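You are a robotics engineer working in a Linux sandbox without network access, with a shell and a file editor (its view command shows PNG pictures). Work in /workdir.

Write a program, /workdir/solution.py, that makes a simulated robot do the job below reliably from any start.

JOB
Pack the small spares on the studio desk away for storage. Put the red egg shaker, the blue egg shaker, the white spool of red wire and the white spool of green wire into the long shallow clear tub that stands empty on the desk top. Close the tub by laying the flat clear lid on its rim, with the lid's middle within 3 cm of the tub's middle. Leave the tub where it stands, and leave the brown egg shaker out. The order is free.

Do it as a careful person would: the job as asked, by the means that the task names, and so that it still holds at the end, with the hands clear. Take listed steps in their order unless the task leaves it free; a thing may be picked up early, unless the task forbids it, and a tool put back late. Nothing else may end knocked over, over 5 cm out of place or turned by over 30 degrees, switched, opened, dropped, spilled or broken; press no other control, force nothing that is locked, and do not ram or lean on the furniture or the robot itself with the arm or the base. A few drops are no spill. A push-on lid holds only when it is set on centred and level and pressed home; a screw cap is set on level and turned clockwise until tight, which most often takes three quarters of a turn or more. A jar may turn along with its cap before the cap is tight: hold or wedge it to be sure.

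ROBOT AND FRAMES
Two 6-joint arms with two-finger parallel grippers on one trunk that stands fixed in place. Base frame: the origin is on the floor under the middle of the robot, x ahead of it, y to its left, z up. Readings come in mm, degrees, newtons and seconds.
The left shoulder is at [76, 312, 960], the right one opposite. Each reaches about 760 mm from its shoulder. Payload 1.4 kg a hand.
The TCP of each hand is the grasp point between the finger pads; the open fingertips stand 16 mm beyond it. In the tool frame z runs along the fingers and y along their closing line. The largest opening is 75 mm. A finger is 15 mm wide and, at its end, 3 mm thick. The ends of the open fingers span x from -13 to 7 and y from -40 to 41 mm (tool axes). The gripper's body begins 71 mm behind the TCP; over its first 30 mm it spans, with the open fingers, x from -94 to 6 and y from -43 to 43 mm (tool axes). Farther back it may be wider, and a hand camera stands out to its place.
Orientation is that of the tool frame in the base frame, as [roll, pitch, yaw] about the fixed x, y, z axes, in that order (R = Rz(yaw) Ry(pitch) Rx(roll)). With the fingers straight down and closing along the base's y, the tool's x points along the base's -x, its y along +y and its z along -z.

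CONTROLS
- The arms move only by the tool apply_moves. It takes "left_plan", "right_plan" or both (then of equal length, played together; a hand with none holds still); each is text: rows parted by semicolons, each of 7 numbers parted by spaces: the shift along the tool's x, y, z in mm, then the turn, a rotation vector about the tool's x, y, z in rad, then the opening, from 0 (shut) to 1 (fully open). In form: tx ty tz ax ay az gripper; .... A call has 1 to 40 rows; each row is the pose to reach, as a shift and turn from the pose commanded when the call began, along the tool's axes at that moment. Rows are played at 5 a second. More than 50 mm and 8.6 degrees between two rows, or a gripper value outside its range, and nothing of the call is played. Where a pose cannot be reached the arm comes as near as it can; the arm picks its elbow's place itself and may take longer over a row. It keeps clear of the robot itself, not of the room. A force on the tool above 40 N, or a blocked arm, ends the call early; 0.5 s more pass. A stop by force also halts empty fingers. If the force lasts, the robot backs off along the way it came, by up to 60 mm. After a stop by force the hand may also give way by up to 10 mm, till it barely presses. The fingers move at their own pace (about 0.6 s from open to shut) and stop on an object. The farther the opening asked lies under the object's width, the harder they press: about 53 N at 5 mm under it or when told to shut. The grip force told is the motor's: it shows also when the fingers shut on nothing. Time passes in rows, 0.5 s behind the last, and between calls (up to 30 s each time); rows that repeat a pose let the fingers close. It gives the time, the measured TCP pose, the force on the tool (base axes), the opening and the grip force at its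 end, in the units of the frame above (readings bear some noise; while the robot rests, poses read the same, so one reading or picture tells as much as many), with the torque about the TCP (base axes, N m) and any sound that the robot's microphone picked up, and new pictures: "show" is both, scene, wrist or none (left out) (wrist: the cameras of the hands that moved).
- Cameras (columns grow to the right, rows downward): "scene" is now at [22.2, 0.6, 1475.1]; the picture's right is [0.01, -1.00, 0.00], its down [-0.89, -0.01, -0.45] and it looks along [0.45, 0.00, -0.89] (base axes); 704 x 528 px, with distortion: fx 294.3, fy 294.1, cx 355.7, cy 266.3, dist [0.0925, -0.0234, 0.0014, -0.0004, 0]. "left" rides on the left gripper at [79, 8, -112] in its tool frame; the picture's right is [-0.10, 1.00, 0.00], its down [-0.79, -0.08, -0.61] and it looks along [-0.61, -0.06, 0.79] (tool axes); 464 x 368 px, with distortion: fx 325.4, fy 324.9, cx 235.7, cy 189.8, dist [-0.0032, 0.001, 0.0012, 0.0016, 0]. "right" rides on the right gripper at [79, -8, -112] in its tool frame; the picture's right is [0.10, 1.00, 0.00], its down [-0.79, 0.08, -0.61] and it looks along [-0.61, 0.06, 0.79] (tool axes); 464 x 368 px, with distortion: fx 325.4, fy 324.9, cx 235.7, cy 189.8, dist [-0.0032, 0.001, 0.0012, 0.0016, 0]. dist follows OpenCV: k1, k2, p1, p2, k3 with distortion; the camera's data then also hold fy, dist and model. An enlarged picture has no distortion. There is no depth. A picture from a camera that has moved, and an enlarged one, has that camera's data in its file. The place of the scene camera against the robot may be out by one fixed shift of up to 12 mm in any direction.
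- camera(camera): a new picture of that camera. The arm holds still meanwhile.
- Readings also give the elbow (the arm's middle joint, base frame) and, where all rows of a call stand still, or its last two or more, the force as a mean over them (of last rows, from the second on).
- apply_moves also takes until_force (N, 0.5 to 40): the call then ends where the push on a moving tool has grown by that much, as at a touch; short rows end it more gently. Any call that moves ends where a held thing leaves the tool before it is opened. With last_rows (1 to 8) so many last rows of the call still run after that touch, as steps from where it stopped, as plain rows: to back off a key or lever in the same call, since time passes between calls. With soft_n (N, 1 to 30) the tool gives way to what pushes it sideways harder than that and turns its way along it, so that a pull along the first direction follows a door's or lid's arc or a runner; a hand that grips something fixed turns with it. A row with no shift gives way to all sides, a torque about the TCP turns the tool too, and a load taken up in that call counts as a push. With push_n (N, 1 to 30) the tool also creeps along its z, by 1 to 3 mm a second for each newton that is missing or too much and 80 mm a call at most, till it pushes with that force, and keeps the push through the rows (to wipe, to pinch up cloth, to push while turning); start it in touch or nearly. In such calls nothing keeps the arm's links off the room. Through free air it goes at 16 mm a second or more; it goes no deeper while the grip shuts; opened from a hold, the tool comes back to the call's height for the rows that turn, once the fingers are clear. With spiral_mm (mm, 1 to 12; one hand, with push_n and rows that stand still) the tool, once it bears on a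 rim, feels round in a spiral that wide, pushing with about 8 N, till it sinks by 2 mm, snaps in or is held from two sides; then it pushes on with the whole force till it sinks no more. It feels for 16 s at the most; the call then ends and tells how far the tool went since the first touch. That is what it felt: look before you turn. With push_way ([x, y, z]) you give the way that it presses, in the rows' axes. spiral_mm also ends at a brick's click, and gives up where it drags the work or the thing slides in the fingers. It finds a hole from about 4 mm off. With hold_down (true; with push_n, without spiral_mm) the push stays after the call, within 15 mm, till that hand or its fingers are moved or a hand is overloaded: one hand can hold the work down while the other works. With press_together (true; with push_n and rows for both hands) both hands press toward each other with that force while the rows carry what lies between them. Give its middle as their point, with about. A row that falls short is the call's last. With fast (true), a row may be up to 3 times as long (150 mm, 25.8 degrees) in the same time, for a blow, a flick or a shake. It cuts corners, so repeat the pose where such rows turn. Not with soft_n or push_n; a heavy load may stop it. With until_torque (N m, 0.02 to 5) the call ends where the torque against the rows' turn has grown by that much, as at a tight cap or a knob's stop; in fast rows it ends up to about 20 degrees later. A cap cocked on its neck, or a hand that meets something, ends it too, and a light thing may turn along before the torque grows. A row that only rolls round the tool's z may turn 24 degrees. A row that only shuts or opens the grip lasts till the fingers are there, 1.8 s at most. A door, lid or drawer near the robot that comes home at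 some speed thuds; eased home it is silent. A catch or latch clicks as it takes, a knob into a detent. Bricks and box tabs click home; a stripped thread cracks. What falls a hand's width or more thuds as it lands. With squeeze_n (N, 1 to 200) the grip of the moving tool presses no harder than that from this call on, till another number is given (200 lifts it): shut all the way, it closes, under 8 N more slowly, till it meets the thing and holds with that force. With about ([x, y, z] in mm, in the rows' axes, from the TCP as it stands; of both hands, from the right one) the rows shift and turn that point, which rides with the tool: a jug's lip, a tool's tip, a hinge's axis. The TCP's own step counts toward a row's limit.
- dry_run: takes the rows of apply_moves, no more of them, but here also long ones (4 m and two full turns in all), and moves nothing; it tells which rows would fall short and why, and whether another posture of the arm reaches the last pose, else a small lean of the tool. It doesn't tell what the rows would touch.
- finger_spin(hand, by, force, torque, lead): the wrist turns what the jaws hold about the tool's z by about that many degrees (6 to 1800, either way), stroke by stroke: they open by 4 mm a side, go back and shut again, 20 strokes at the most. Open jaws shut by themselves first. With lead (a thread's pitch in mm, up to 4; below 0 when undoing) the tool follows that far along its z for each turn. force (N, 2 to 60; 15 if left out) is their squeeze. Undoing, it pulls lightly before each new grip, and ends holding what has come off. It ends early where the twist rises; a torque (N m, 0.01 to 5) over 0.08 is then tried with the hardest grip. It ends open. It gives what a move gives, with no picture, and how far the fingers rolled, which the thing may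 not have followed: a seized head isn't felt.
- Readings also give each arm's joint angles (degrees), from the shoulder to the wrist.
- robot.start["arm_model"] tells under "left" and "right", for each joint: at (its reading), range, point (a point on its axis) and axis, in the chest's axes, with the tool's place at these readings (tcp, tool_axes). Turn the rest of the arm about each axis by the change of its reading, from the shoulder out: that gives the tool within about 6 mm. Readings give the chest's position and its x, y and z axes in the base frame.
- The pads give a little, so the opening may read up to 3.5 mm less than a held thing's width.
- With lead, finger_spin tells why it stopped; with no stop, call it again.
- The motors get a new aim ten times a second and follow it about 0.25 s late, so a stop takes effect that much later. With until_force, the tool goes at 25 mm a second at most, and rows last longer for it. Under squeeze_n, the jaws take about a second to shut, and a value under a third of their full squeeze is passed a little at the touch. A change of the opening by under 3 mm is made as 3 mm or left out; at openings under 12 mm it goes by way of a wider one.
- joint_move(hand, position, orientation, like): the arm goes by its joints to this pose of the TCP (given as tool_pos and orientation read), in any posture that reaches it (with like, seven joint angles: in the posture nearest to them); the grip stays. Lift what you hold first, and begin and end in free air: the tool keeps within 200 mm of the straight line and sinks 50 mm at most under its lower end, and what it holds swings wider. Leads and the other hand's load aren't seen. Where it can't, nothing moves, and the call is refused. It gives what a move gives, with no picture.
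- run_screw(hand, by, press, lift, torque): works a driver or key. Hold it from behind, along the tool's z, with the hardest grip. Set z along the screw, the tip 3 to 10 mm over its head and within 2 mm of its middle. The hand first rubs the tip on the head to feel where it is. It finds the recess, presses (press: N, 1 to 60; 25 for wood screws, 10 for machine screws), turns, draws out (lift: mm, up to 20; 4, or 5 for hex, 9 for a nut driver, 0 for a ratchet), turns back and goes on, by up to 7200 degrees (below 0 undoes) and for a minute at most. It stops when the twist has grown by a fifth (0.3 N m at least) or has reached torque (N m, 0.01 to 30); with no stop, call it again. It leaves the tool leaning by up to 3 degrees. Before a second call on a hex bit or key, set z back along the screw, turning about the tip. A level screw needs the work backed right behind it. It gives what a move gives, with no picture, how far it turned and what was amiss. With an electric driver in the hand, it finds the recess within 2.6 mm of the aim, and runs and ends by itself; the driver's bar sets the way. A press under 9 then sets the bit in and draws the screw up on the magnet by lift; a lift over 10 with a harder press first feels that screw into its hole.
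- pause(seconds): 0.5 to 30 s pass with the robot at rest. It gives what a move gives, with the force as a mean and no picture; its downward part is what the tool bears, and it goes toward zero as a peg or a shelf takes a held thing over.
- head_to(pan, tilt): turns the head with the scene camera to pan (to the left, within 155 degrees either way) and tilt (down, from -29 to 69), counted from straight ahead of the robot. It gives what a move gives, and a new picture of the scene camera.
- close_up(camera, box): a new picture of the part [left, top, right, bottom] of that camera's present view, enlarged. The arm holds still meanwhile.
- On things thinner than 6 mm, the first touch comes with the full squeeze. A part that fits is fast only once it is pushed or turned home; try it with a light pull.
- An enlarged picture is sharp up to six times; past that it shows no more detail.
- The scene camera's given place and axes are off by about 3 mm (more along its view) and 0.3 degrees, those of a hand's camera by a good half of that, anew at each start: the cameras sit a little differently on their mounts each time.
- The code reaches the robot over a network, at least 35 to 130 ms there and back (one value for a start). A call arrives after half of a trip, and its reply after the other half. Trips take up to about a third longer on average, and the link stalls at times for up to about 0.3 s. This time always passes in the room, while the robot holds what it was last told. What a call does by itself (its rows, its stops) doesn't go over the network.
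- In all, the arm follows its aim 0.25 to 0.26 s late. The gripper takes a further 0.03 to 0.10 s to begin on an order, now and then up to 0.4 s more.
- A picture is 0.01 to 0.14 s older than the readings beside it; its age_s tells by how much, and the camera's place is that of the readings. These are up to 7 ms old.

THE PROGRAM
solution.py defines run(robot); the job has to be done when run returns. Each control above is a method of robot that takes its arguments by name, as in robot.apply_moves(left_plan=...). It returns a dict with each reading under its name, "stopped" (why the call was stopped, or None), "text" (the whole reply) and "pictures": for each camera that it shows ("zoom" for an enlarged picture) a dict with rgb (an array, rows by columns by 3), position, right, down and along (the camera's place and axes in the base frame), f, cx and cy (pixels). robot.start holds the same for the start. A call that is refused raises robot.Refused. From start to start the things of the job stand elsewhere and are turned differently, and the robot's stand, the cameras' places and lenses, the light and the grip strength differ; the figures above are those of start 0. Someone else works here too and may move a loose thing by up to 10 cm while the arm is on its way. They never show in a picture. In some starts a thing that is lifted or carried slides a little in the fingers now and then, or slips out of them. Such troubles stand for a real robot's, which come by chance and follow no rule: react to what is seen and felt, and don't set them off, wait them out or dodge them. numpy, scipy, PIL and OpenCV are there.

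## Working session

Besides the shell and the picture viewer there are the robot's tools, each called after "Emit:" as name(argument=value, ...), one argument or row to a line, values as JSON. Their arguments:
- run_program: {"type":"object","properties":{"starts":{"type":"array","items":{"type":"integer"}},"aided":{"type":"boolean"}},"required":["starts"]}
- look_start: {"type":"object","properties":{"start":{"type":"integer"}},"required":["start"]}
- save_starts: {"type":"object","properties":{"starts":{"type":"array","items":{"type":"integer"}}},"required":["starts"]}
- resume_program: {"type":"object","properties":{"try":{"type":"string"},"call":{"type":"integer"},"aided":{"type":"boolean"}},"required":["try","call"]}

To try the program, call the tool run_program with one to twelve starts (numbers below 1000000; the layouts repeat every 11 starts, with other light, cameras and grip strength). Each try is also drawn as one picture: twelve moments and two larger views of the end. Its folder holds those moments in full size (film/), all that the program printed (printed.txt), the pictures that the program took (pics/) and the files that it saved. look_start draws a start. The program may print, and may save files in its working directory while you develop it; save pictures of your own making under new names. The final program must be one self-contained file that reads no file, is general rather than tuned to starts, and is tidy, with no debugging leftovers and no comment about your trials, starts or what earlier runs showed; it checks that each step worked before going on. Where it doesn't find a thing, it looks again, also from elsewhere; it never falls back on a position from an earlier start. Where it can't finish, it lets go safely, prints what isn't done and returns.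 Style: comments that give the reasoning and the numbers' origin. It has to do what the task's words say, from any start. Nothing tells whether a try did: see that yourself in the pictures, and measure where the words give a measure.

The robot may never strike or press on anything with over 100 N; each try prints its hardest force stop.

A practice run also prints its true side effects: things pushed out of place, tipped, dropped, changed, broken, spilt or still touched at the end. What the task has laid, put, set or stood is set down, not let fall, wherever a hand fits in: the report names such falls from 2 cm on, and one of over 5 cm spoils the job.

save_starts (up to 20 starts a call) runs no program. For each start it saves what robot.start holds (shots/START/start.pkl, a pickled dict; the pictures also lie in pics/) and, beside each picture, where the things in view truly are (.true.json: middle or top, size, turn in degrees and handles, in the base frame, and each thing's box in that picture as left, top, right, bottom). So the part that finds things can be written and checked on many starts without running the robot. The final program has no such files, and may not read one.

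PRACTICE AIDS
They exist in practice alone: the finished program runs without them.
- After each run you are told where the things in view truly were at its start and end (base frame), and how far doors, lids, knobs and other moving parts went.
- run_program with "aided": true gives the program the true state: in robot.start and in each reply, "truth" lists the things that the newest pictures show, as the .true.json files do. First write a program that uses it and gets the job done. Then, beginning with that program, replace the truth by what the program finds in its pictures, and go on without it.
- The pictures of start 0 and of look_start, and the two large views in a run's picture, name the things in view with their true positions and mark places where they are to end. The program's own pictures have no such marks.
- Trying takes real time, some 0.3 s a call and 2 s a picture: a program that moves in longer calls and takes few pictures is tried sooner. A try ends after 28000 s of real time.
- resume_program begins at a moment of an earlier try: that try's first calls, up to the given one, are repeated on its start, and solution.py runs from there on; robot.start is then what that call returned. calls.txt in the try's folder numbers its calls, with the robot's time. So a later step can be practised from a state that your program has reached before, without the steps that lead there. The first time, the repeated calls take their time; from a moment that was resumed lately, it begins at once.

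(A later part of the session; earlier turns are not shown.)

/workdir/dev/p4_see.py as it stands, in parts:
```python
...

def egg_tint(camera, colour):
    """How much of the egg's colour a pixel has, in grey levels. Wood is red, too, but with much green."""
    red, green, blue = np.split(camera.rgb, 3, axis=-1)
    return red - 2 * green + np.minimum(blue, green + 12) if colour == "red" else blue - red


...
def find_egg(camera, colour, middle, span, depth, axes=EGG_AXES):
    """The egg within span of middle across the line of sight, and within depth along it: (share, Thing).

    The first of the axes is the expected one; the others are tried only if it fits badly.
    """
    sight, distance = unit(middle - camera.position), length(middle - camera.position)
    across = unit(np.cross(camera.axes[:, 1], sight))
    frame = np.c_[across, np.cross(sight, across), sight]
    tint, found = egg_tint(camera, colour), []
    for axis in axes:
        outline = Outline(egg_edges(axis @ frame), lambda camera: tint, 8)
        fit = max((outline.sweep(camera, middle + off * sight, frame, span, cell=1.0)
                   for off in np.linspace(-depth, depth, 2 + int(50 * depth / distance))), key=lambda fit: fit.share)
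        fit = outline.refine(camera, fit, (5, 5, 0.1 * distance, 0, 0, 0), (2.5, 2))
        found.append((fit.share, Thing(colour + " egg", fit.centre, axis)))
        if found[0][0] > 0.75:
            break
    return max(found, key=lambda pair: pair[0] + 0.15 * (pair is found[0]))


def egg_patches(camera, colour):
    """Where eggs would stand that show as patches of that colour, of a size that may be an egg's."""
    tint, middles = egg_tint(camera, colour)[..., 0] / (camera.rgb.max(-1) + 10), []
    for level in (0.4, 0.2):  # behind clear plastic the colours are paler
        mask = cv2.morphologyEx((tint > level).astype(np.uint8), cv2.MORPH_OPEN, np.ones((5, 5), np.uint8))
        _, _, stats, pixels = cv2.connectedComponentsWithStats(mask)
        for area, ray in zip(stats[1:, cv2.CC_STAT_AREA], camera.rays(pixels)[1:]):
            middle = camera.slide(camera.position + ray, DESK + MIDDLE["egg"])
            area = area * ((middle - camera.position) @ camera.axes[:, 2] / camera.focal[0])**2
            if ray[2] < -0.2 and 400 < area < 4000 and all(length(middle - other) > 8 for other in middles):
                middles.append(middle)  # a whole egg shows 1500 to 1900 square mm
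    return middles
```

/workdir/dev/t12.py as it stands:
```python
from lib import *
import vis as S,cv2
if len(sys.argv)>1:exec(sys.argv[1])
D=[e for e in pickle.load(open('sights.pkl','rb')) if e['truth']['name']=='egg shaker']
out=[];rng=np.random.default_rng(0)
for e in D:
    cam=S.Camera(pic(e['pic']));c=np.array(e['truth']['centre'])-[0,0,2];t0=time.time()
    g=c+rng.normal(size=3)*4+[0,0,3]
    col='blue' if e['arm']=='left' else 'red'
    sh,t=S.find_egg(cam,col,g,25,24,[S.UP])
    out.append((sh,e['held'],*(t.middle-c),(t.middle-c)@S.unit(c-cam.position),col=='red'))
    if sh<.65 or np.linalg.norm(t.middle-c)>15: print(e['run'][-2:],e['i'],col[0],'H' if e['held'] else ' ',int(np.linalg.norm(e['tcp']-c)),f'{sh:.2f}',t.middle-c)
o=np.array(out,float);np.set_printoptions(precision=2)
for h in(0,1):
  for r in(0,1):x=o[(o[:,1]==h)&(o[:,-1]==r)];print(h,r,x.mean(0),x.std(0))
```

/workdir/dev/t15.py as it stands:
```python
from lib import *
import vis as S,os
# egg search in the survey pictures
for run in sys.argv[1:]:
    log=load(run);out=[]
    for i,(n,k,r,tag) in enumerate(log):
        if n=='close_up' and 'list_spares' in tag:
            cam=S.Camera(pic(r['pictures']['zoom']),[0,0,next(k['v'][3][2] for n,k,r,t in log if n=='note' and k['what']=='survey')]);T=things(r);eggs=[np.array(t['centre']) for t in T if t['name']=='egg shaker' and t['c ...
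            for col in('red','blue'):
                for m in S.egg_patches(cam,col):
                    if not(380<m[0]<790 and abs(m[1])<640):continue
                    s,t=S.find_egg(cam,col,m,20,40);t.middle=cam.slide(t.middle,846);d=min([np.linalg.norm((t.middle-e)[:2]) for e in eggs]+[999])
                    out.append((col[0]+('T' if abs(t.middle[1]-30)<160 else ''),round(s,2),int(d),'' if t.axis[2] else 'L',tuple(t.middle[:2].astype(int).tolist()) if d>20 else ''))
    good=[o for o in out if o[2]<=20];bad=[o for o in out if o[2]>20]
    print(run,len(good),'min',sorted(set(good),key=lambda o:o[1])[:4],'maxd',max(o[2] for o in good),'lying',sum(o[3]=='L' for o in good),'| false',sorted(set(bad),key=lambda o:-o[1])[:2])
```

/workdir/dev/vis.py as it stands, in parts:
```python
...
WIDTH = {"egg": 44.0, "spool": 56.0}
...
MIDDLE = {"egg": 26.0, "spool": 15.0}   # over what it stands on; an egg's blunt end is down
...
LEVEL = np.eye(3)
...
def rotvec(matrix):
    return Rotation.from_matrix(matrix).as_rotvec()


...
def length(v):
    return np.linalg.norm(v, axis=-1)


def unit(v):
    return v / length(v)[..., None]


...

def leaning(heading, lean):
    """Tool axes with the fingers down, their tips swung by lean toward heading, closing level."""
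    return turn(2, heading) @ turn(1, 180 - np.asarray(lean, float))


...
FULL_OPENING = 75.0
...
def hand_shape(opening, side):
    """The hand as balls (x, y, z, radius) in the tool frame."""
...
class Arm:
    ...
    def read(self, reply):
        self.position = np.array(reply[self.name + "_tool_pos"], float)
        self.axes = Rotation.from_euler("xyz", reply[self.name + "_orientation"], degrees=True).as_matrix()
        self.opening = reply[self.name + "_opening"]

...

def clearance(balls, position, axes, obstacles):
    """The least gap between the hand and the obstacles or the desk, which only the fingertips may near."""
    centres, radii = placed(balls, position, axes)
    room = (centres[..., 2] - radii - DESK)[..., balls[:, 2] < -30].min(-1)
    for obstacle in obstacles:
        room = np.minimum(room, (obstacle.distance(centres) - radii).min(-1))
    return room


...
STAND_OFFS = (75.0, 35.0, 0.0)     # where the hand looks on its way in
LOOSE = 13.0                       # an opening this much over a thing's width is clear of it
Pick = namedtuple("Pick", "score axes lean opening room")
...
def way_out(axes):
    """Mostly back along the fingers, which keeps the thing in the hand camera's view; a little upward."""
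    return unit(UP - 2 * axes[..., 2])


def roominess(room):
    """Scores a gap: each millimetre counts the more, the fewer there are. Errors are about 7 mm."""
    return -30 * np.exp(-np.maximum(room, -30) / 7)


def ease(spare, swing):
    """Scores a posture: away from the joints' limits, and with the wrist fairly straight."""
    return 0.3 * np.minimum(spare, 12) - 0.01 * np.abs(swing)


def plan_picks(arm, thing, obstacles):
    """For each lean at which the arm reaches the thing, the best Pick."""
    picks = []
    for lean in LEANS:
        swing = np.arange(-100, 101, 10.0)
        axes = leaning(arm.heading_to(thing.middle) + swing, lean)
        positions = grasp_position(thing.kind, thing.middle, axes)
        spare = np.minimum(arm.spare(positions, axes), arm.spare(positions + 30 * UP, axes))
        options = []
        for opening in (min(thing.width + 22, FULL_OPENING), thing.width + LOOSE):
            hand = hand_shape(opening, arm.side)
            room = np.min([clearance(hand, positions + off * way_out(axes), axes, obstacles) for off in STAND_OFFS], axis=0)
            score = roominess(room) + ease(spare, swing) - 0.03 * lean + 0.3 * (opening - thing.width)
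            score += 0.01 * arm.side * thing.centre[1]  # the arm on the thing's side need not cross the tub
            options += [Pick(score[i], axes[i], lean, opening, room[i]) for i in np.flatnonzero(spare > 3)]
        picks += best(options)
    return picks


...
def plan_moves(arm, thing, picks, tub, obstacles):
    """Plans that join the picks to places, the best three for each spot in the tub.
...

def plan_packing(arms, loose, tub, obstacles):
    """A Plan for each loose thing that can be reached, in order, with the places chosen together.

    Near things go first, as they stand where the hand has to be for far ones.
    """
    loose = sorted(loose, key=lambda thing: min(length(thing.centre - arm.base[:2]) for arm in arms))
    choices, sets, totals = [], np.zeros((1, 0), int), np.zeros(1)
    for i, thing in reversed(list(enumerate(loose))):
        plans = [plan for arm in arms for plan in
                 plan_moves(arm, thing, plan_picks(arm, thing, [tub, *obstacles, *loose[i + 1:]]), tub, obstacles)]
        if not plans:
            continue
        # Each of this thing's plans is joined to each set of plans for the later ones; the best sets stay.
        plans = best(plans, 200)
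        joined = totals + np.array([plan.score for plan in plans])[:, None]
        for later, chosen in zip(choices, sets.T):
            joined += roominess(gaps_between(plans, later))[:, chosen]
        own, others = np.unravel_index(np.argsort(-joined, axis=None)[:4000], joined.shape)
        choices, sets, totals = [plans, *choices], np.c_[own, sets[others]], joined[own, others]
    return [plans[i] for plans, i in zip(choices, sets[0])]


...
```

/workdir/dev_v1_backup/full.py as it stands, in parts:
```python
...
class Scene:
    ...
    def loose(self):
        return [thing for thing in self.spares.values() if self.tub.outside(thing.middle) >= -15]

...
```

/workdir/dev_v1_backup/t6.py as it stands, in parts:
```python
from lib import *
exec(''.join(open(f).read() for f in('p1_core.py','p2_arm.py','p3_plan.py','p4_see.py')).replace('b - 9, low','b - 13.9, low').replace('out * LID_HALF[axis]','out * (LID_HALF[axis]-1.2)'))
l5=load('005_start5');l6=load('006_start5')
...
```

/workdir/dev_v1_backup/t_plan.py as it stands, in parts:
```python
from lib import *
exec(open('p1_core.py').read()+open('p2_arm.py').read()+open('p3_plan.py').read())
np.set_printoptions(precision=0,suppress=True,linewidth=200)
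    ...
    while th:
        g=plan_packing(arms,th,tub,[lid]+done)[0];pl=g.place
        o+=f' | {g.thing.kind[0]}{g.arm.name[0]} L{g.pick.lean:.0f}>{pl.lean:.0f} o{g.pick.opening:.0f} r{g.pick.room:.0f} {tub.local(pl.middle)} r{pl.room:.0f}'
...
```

View /workdir/start0/pics/000_scene.png

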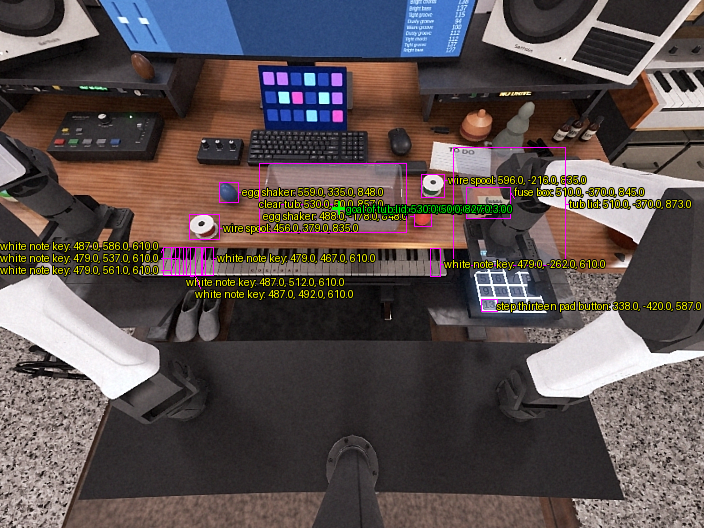

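```bash
cd /workdir/dev; python3 - <<'EOF'
import re
def sub(f,a,b):
    s=open(f).read(); assert s.count(a)==1,(f,a,s.count(a)); open(f,'w').write(s.replace(a,b))
# p1
sub('p1_core.py','''def leaning(heading, lean):''','''def frame_about(z, near_y=LEVEL[1]):
    x = unit(np.cross(near_y, z))
    return np.c_[x, np.cross(z, x), z]


def leaning(heading, lean):''')
# p4
sub('p4_see.py','''def egg_tint(camera, colour):
    """How much of the egg's colour a pixel has, in grey levels. Wood is red, too, but with much green."""
    red, green, blue = np.split(camera.rgb, 3, axis=-1)
    return red - 2 * green + np.minimum(blue, green + 12) if colour == "red" else blue - red
''','''def egg_tint(camera, colour, evening):
    """How much of the egg's colour a pixel has; evening, 0 to 1, evens out light and shade.

    Wood is red, too, but with much green.
    """
    red, green, blue = np.split(camera.rgb, 3, axis=-1)
    tint = red - 2 * green + np.minimum(blue, green + 12) if colour == "red" else blue - red
    return tint * (100 / (camera.rgb.max(-1, keepdims=True) + 10))**evening
''')
sub('p4_see.py','''    across = unit(np.cross(camera.axes[:, 1], sight))
    frame = np.c_[across, np.cross(sight, across), sight]
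    tint, found = egg_tint(camera, colour), []
''','''    frame, tint, found = frame_about(sight, camera.axes[:, 1]), egg_tint(camera, colour, 0.5), []
''')
sub('p4_see.py','''    tint, middles = egg_tint(camera, colour)[..., 0] / (camera.rgb.max(-1) + 10), []
    for level in (0.4, 0.2):  # behind clear plastic the colours are paler''','''    tint, middles = egg_tint(camera, colour, 1)[..., 0], []
    for level in (40, 20):  # per cent of the brightness; behind clear plastic the colours are paler''')
# p3
sub('p3_plan.py','''def clearance(balls,''','''def rest_height(kind, axis):
    """How far the middle of an egg or a spool lies over its lowest point."""
    parts = abs(axis[2]) * MIDDLE[kind], length(axis[:2]) * WIDTH[kind] / 2
    return np.hypot(*parts) if kind == "egg" else sum(parts)


def clearance(balls,''')
sub('p3_plan.py','''def plan_picks(arm, thing, obstacles):
    """For each lean at which the arm reaches the thing, the best Pick."""''','''def plan_picks(arm, thing, obstacles, failed):
    """For each lean at which the arm reaches the thing, the best Pick, unlike the Plans that have failed."""''')
sub('p3_plan.py','''        options = []
        for opening in (min(thing.width + 22, FULL_OPENING), thing.width + LOOSE):
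            hand = hand_shape(opening, arm.side)
            room = np.min([clearance(hand, positions + off * way_out(axes), axes, obstacles) for off in STAND_OFFS], axis=0)
            score = roominess(room) + ease(spare, swing) - 0.03 * lean + 0.3 * (opening - thing.width)
            score += 0.01 * arm.side * thing.centre[1]  # the arm on the thing's side need not cross the tub
            options += [Pick(score[i], axes[i], lean, opening, room[i]) for i in np.flatnonzero(spare > 3)]
''','''        merit = ease(spare, swing) - 0.03 * lean
        merit += 0.01 * arm.side * thing.centre[1]       # the arm on the thing's side need not cross the tub
        merit -= 20 * np.abs(axes[..., 1] @ thing.axis)  # a lying egg is taken by its waist
        for plan in failed:
            if length(plan.thing.middle - thing.middle) < 15:
                merit -= 6 * (length(rotvec(axes @ plan.pick.axes.T)) < np.radians(18))
        options = []
        for opening in (min(thing.width + 22, FULL_OPENING), thing.width + LOOSE):
            hand, back = hand_shape(opening, arm.side), way_out(axes)
            room = np.min([clearance(hand, positions + off * back, axes, obstacles) for off in STAND_OFFS], axis=0)
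            score = merit + roominess(room) + 0.3 * (opening - thing.width)
            options += [Pick(score[i], axes[i], lean, opening, room[i]) for i in np.flatnonzero(spare > 3)]
''')
sub('p3_plan.py','def plan_packing(arms, loose, tub, obstacles):','def plan_packing(arms, loose, tub, obstacles, failed):')
sub('p3_plan.py','''        plans = [plan for arm in arms for plan in
                 plan_moves(arm, thing, plan_picks(arm, thing, [tub, *obstacles, *loose[i + 1:]]), tub, obstacles)]
''','''        plans = []
        for arm in arms:
            picks = plan_picks(arm, thing, [tub, *obstacles, *loose[i + 1:]], failed)
            plans += plan_moves(arm, thing, picks, tub, obstacles)
''')
EOF
sed -i 's/plan_packing(arms,th,tub,\[lid\]+done)/plan_packing(arms,th,tub,[lid]+done,[])/' t_plan.py; python3 t_plan.py; cat p1_core.py p2_arm.py p3_plan.py p4_see.py > vis.py; python3 t15.py 009_start3{5,6,7,8,9} 009_start4{0,1,2,3}; python3 t12.py
```

```text
0 | sl L20>20 o75 r41 [30.  0.] r32 | er L10>10 o66 r27 [-90.  36.] r19 | el L15>15 o66 r49 [105.   0.] r21 | sr L45>25 o69 r13 [-60. -18.] r12 10.9s
1 | sl L25>25 o75 r29 [ 75. -18.] r17 | er L25>25 o66 r9 [-105.    0.] r12 | el L15>15 o66 r54 [105.  36.] r6 | sr L35>35 o69 r5 [-15.  -0.] r17 7.2s
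2 | er L25>25 o66 r24 [-30.  -0.] r25 | sl L15>15 o75 r40 [105.   0.] r17 | el L20>20 o66 r52 [30.  0.] r14 | sr L25>25 o75 r18 [-105.   -0.] r18 10.3s
3 | sl L35>35 o75 r37 [15. -0.] r19 | er L15>15 o66 r25 [-90.  36.] r15 | el L40>40 o66 r43 [105.   0.] r14 | sr L35>35 o69 r11 [-75. -18.] r6 5.2s
4 | el L10>10 o66 r41 [90. 36.] r19 | sl L45>35 o75 r24 [105. -18.] r6 | er L45>50 o66 r15 [ 15. -18.] r19 | sr L40>35 o69 r14 [-75.  -0.] r20 6.9s
5 | er L25>25 o66 r32 [-105.    0.] r18 | sl L15>15 o75 r51 [30. 18.] r29 | sr L45>50 o75 r20 [ 90. -18.] r13 | el L45>45 o66 r31 [-30. -18.] r17 10.0s
6 | sl L20>20 o75 r24 [-30.  18.] r29 | er L45>45 o66 r26 [ 30. -18.] r17 | el L15>15 o66 r34 [105.   0.] r24 | sr L35>25 o69 r13 [-105.   -0.] r18 11.1s
7 | sl L20>20 o75 r49 [30.  0.] r33 | er L10>10 o66 r20 [-120.   -0.] r18 | sr L20>20 o75 r9 [-45.  -0.] r14 | el L20>20 o66 r52 [105.   0.] r23 10.2s
8 | er L20>20 o57 r15 [-105.    0.] r24 | sl L20>20 o75 r31 [30. 18.] r29 | sr L50>50 o69 r11 [ 90. -18.] r13 | el L45>45 o66 r31 [-30. -18.] r17 10.4s
9 | er L25>25 o66 r19 [-90.  36.] r4 | sl L25>25 o75 r40 [45.  0.] r29 | sr L45>40 o75 r19 [-105.  -18.] r5 | el L50>50 o66 r10 [-30. -18.] r19 6.4s
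10 | er L5>5 o66 r22 [-120.   -0.] r19 | sl L15>15 o75 r35 [105.   0.] r18 | sr L5>25 o75 r20 [15. 18.] r19 | el L30>30 o66 r39 [-60.  -0.] r16 12.9s
009_start35 21 min [('b', np.float64(0.95), 6, '', ''), ('rT', np.float64(0.98), 10, '', ''), ('r', np.float64(0.98), 7, '', ''), ('b', np.float64(1.0), 6, '', '')] maxd 10 lying 0 | false [('r', np.float64(0.42), 102, '', (525, 343)), ('r', np.float64(0.42), 102, '', (524, 343))]
009_start36 8 min [('b', np.float64(0.9), 6, '', ''), ('b', np.float64(0.98), 6, '', ''), ('r', np.float64(1.0), 6, '', '')] maxd 6 lying 0 | false [('b', np.float64(0.42), 291, '', (753, 600)), ('r', np.float64(0.42), 38, 'L', (553, -279))]
009_start37 13 min [('r', np.float64(0.95), 8, '', ''), ('r', np.float64(0.98), 7, '', ''), ('b', np.float64(1.0), 8, '', ''), ('rT', np.float64(1.0), 6, '', '')] maxd 8 lying 0 | false [('r', np.float64(0.45), 143, '', (540, 274)), ('r', np.float64(0.45), 251, 'L', (684, 384))]
009_start38 13 min [('rT', np.float64(0.32), 15, 'L', ''), ('rT', np.float64(0.48), 4, 'L', ''), ('b', np.float64(0.78), 2, '', ''), ('b', np.float64(0.8), 2, '', '')] maxd 15 lying 2 | false [('r', np.float64(0.42), 269, 'L', (759, -238)), ('r', np.float64(0.42), 135, '', (534, 326))]
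009_start39 15 min [('rT', np.float64(0.82), 9, '', ''), ('b', np.float64(0.85), 12, '', ''), ('b', np.float64(0.9), 12, '', ''), ('rT', np.float64(0.9), 8, '', '')] maxd 12 lying 0 | false [('r', np.float64(0.57), 402, '', (800, -380)), ('r', np.float64(0.52), 400, 'L', (798, -379))]
009_start40 11 min [('r', np.float64(0.88), 7, '', ''), ('r', np.float64(0.9), 7, '', ''), ('b', np.float64(0.92), 9, '', ''), ('b', np.float64(0.98), 9, '', '')] maxd 9 lying 0 | false [('r', np.float64(0.45), 137, '', (473, 381)), ('b', np.float64(0.45), 310, '', (708, 608))]
009_start41 35 min [('r', np.float64(0.48), 18, 'L', ''), ('r', np.float64(0.5), 17, 'L', ''), ('r', np.float64(0.6), 18, 'L', ''), ('b', np.float64(0.88), 8, '', '')] maxd 18 lying 5 | false [('b', np.float64(0.45), 313, '', (711, 593)), ('r', np.float64(0.42), 171, 'L', (492, -468))]
009_start42 43 min [('r', np.float64(0.45), 15, 'L', ''), ('r', np.float64(0.48), 12, 'L', ''), ('bT', np.float64(0.7), 7, '', ''), ('bT', np.float64(0.72), 7, 'L', '')] maxd 15 lying 3 | false [('bT', np.float64(0.57), 128, 'L', (749, 16)), ('bT', np.float64(0.48), 128, 'L', (749, 16))]
009_start43 14 min [('rT', np.float64(0.4), 8, 'L', ''), ('rT', np.float64(0.45), 7, 'L', ''), ('b', np.float64(0.85), 6, '', ''), ('b', np.float64(0.88), 6, '', '')] maxd 9 lying 2 | false [('r', np.float64(0.45), 43, 'L', (625, 250)), ('rT', np.float64(0.42), 299, 'L', (710, -70))]
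37 108 r H 16 0.85 [-0.5  8.8 19.8]
38 35 r H 4 0.60 [ 2.5 11.2 -1.1]
39 78 r   6 0.55 [10.1 -0.4 -5.8]
40 75 r H 13 0.68 [ 6.6 12.5 11.4]
41 164 r   100 0.55 [-0.4  3.1  1.7]
42 195 b   9 0.68 [  7.7 -10.1   8.7]
42 229 b   70 0.80 [ 9.1 -2.4 12.5]
42 246 b H 13 0.68 [ 10.5 -11.7  13.5]
0 0 [ 0.89  0.    2.41 -0.17  5.72 -0.92  0.  ] [0.08 0.   2.81 3.37 4.67 3.19 0.  ]
0 1 [ 0.88  0.   -0.21 -0.21  3.13 -2.31  1.  ] [0.11 0.   2.95 3.09 2.28 3.6  0.  ]
1 0 [ 0.83  1.    2.52 -5.87  4.68  3.47  0.  ] [0.09 0.   4.22 3.11 5.17 3.12 0.  ]
1 1 [0.82 1.   1.31 6.81 5.55 2.59 1.  ] [0.14 0.   2.82 3.7  6.39 4.11 0.  ]
```

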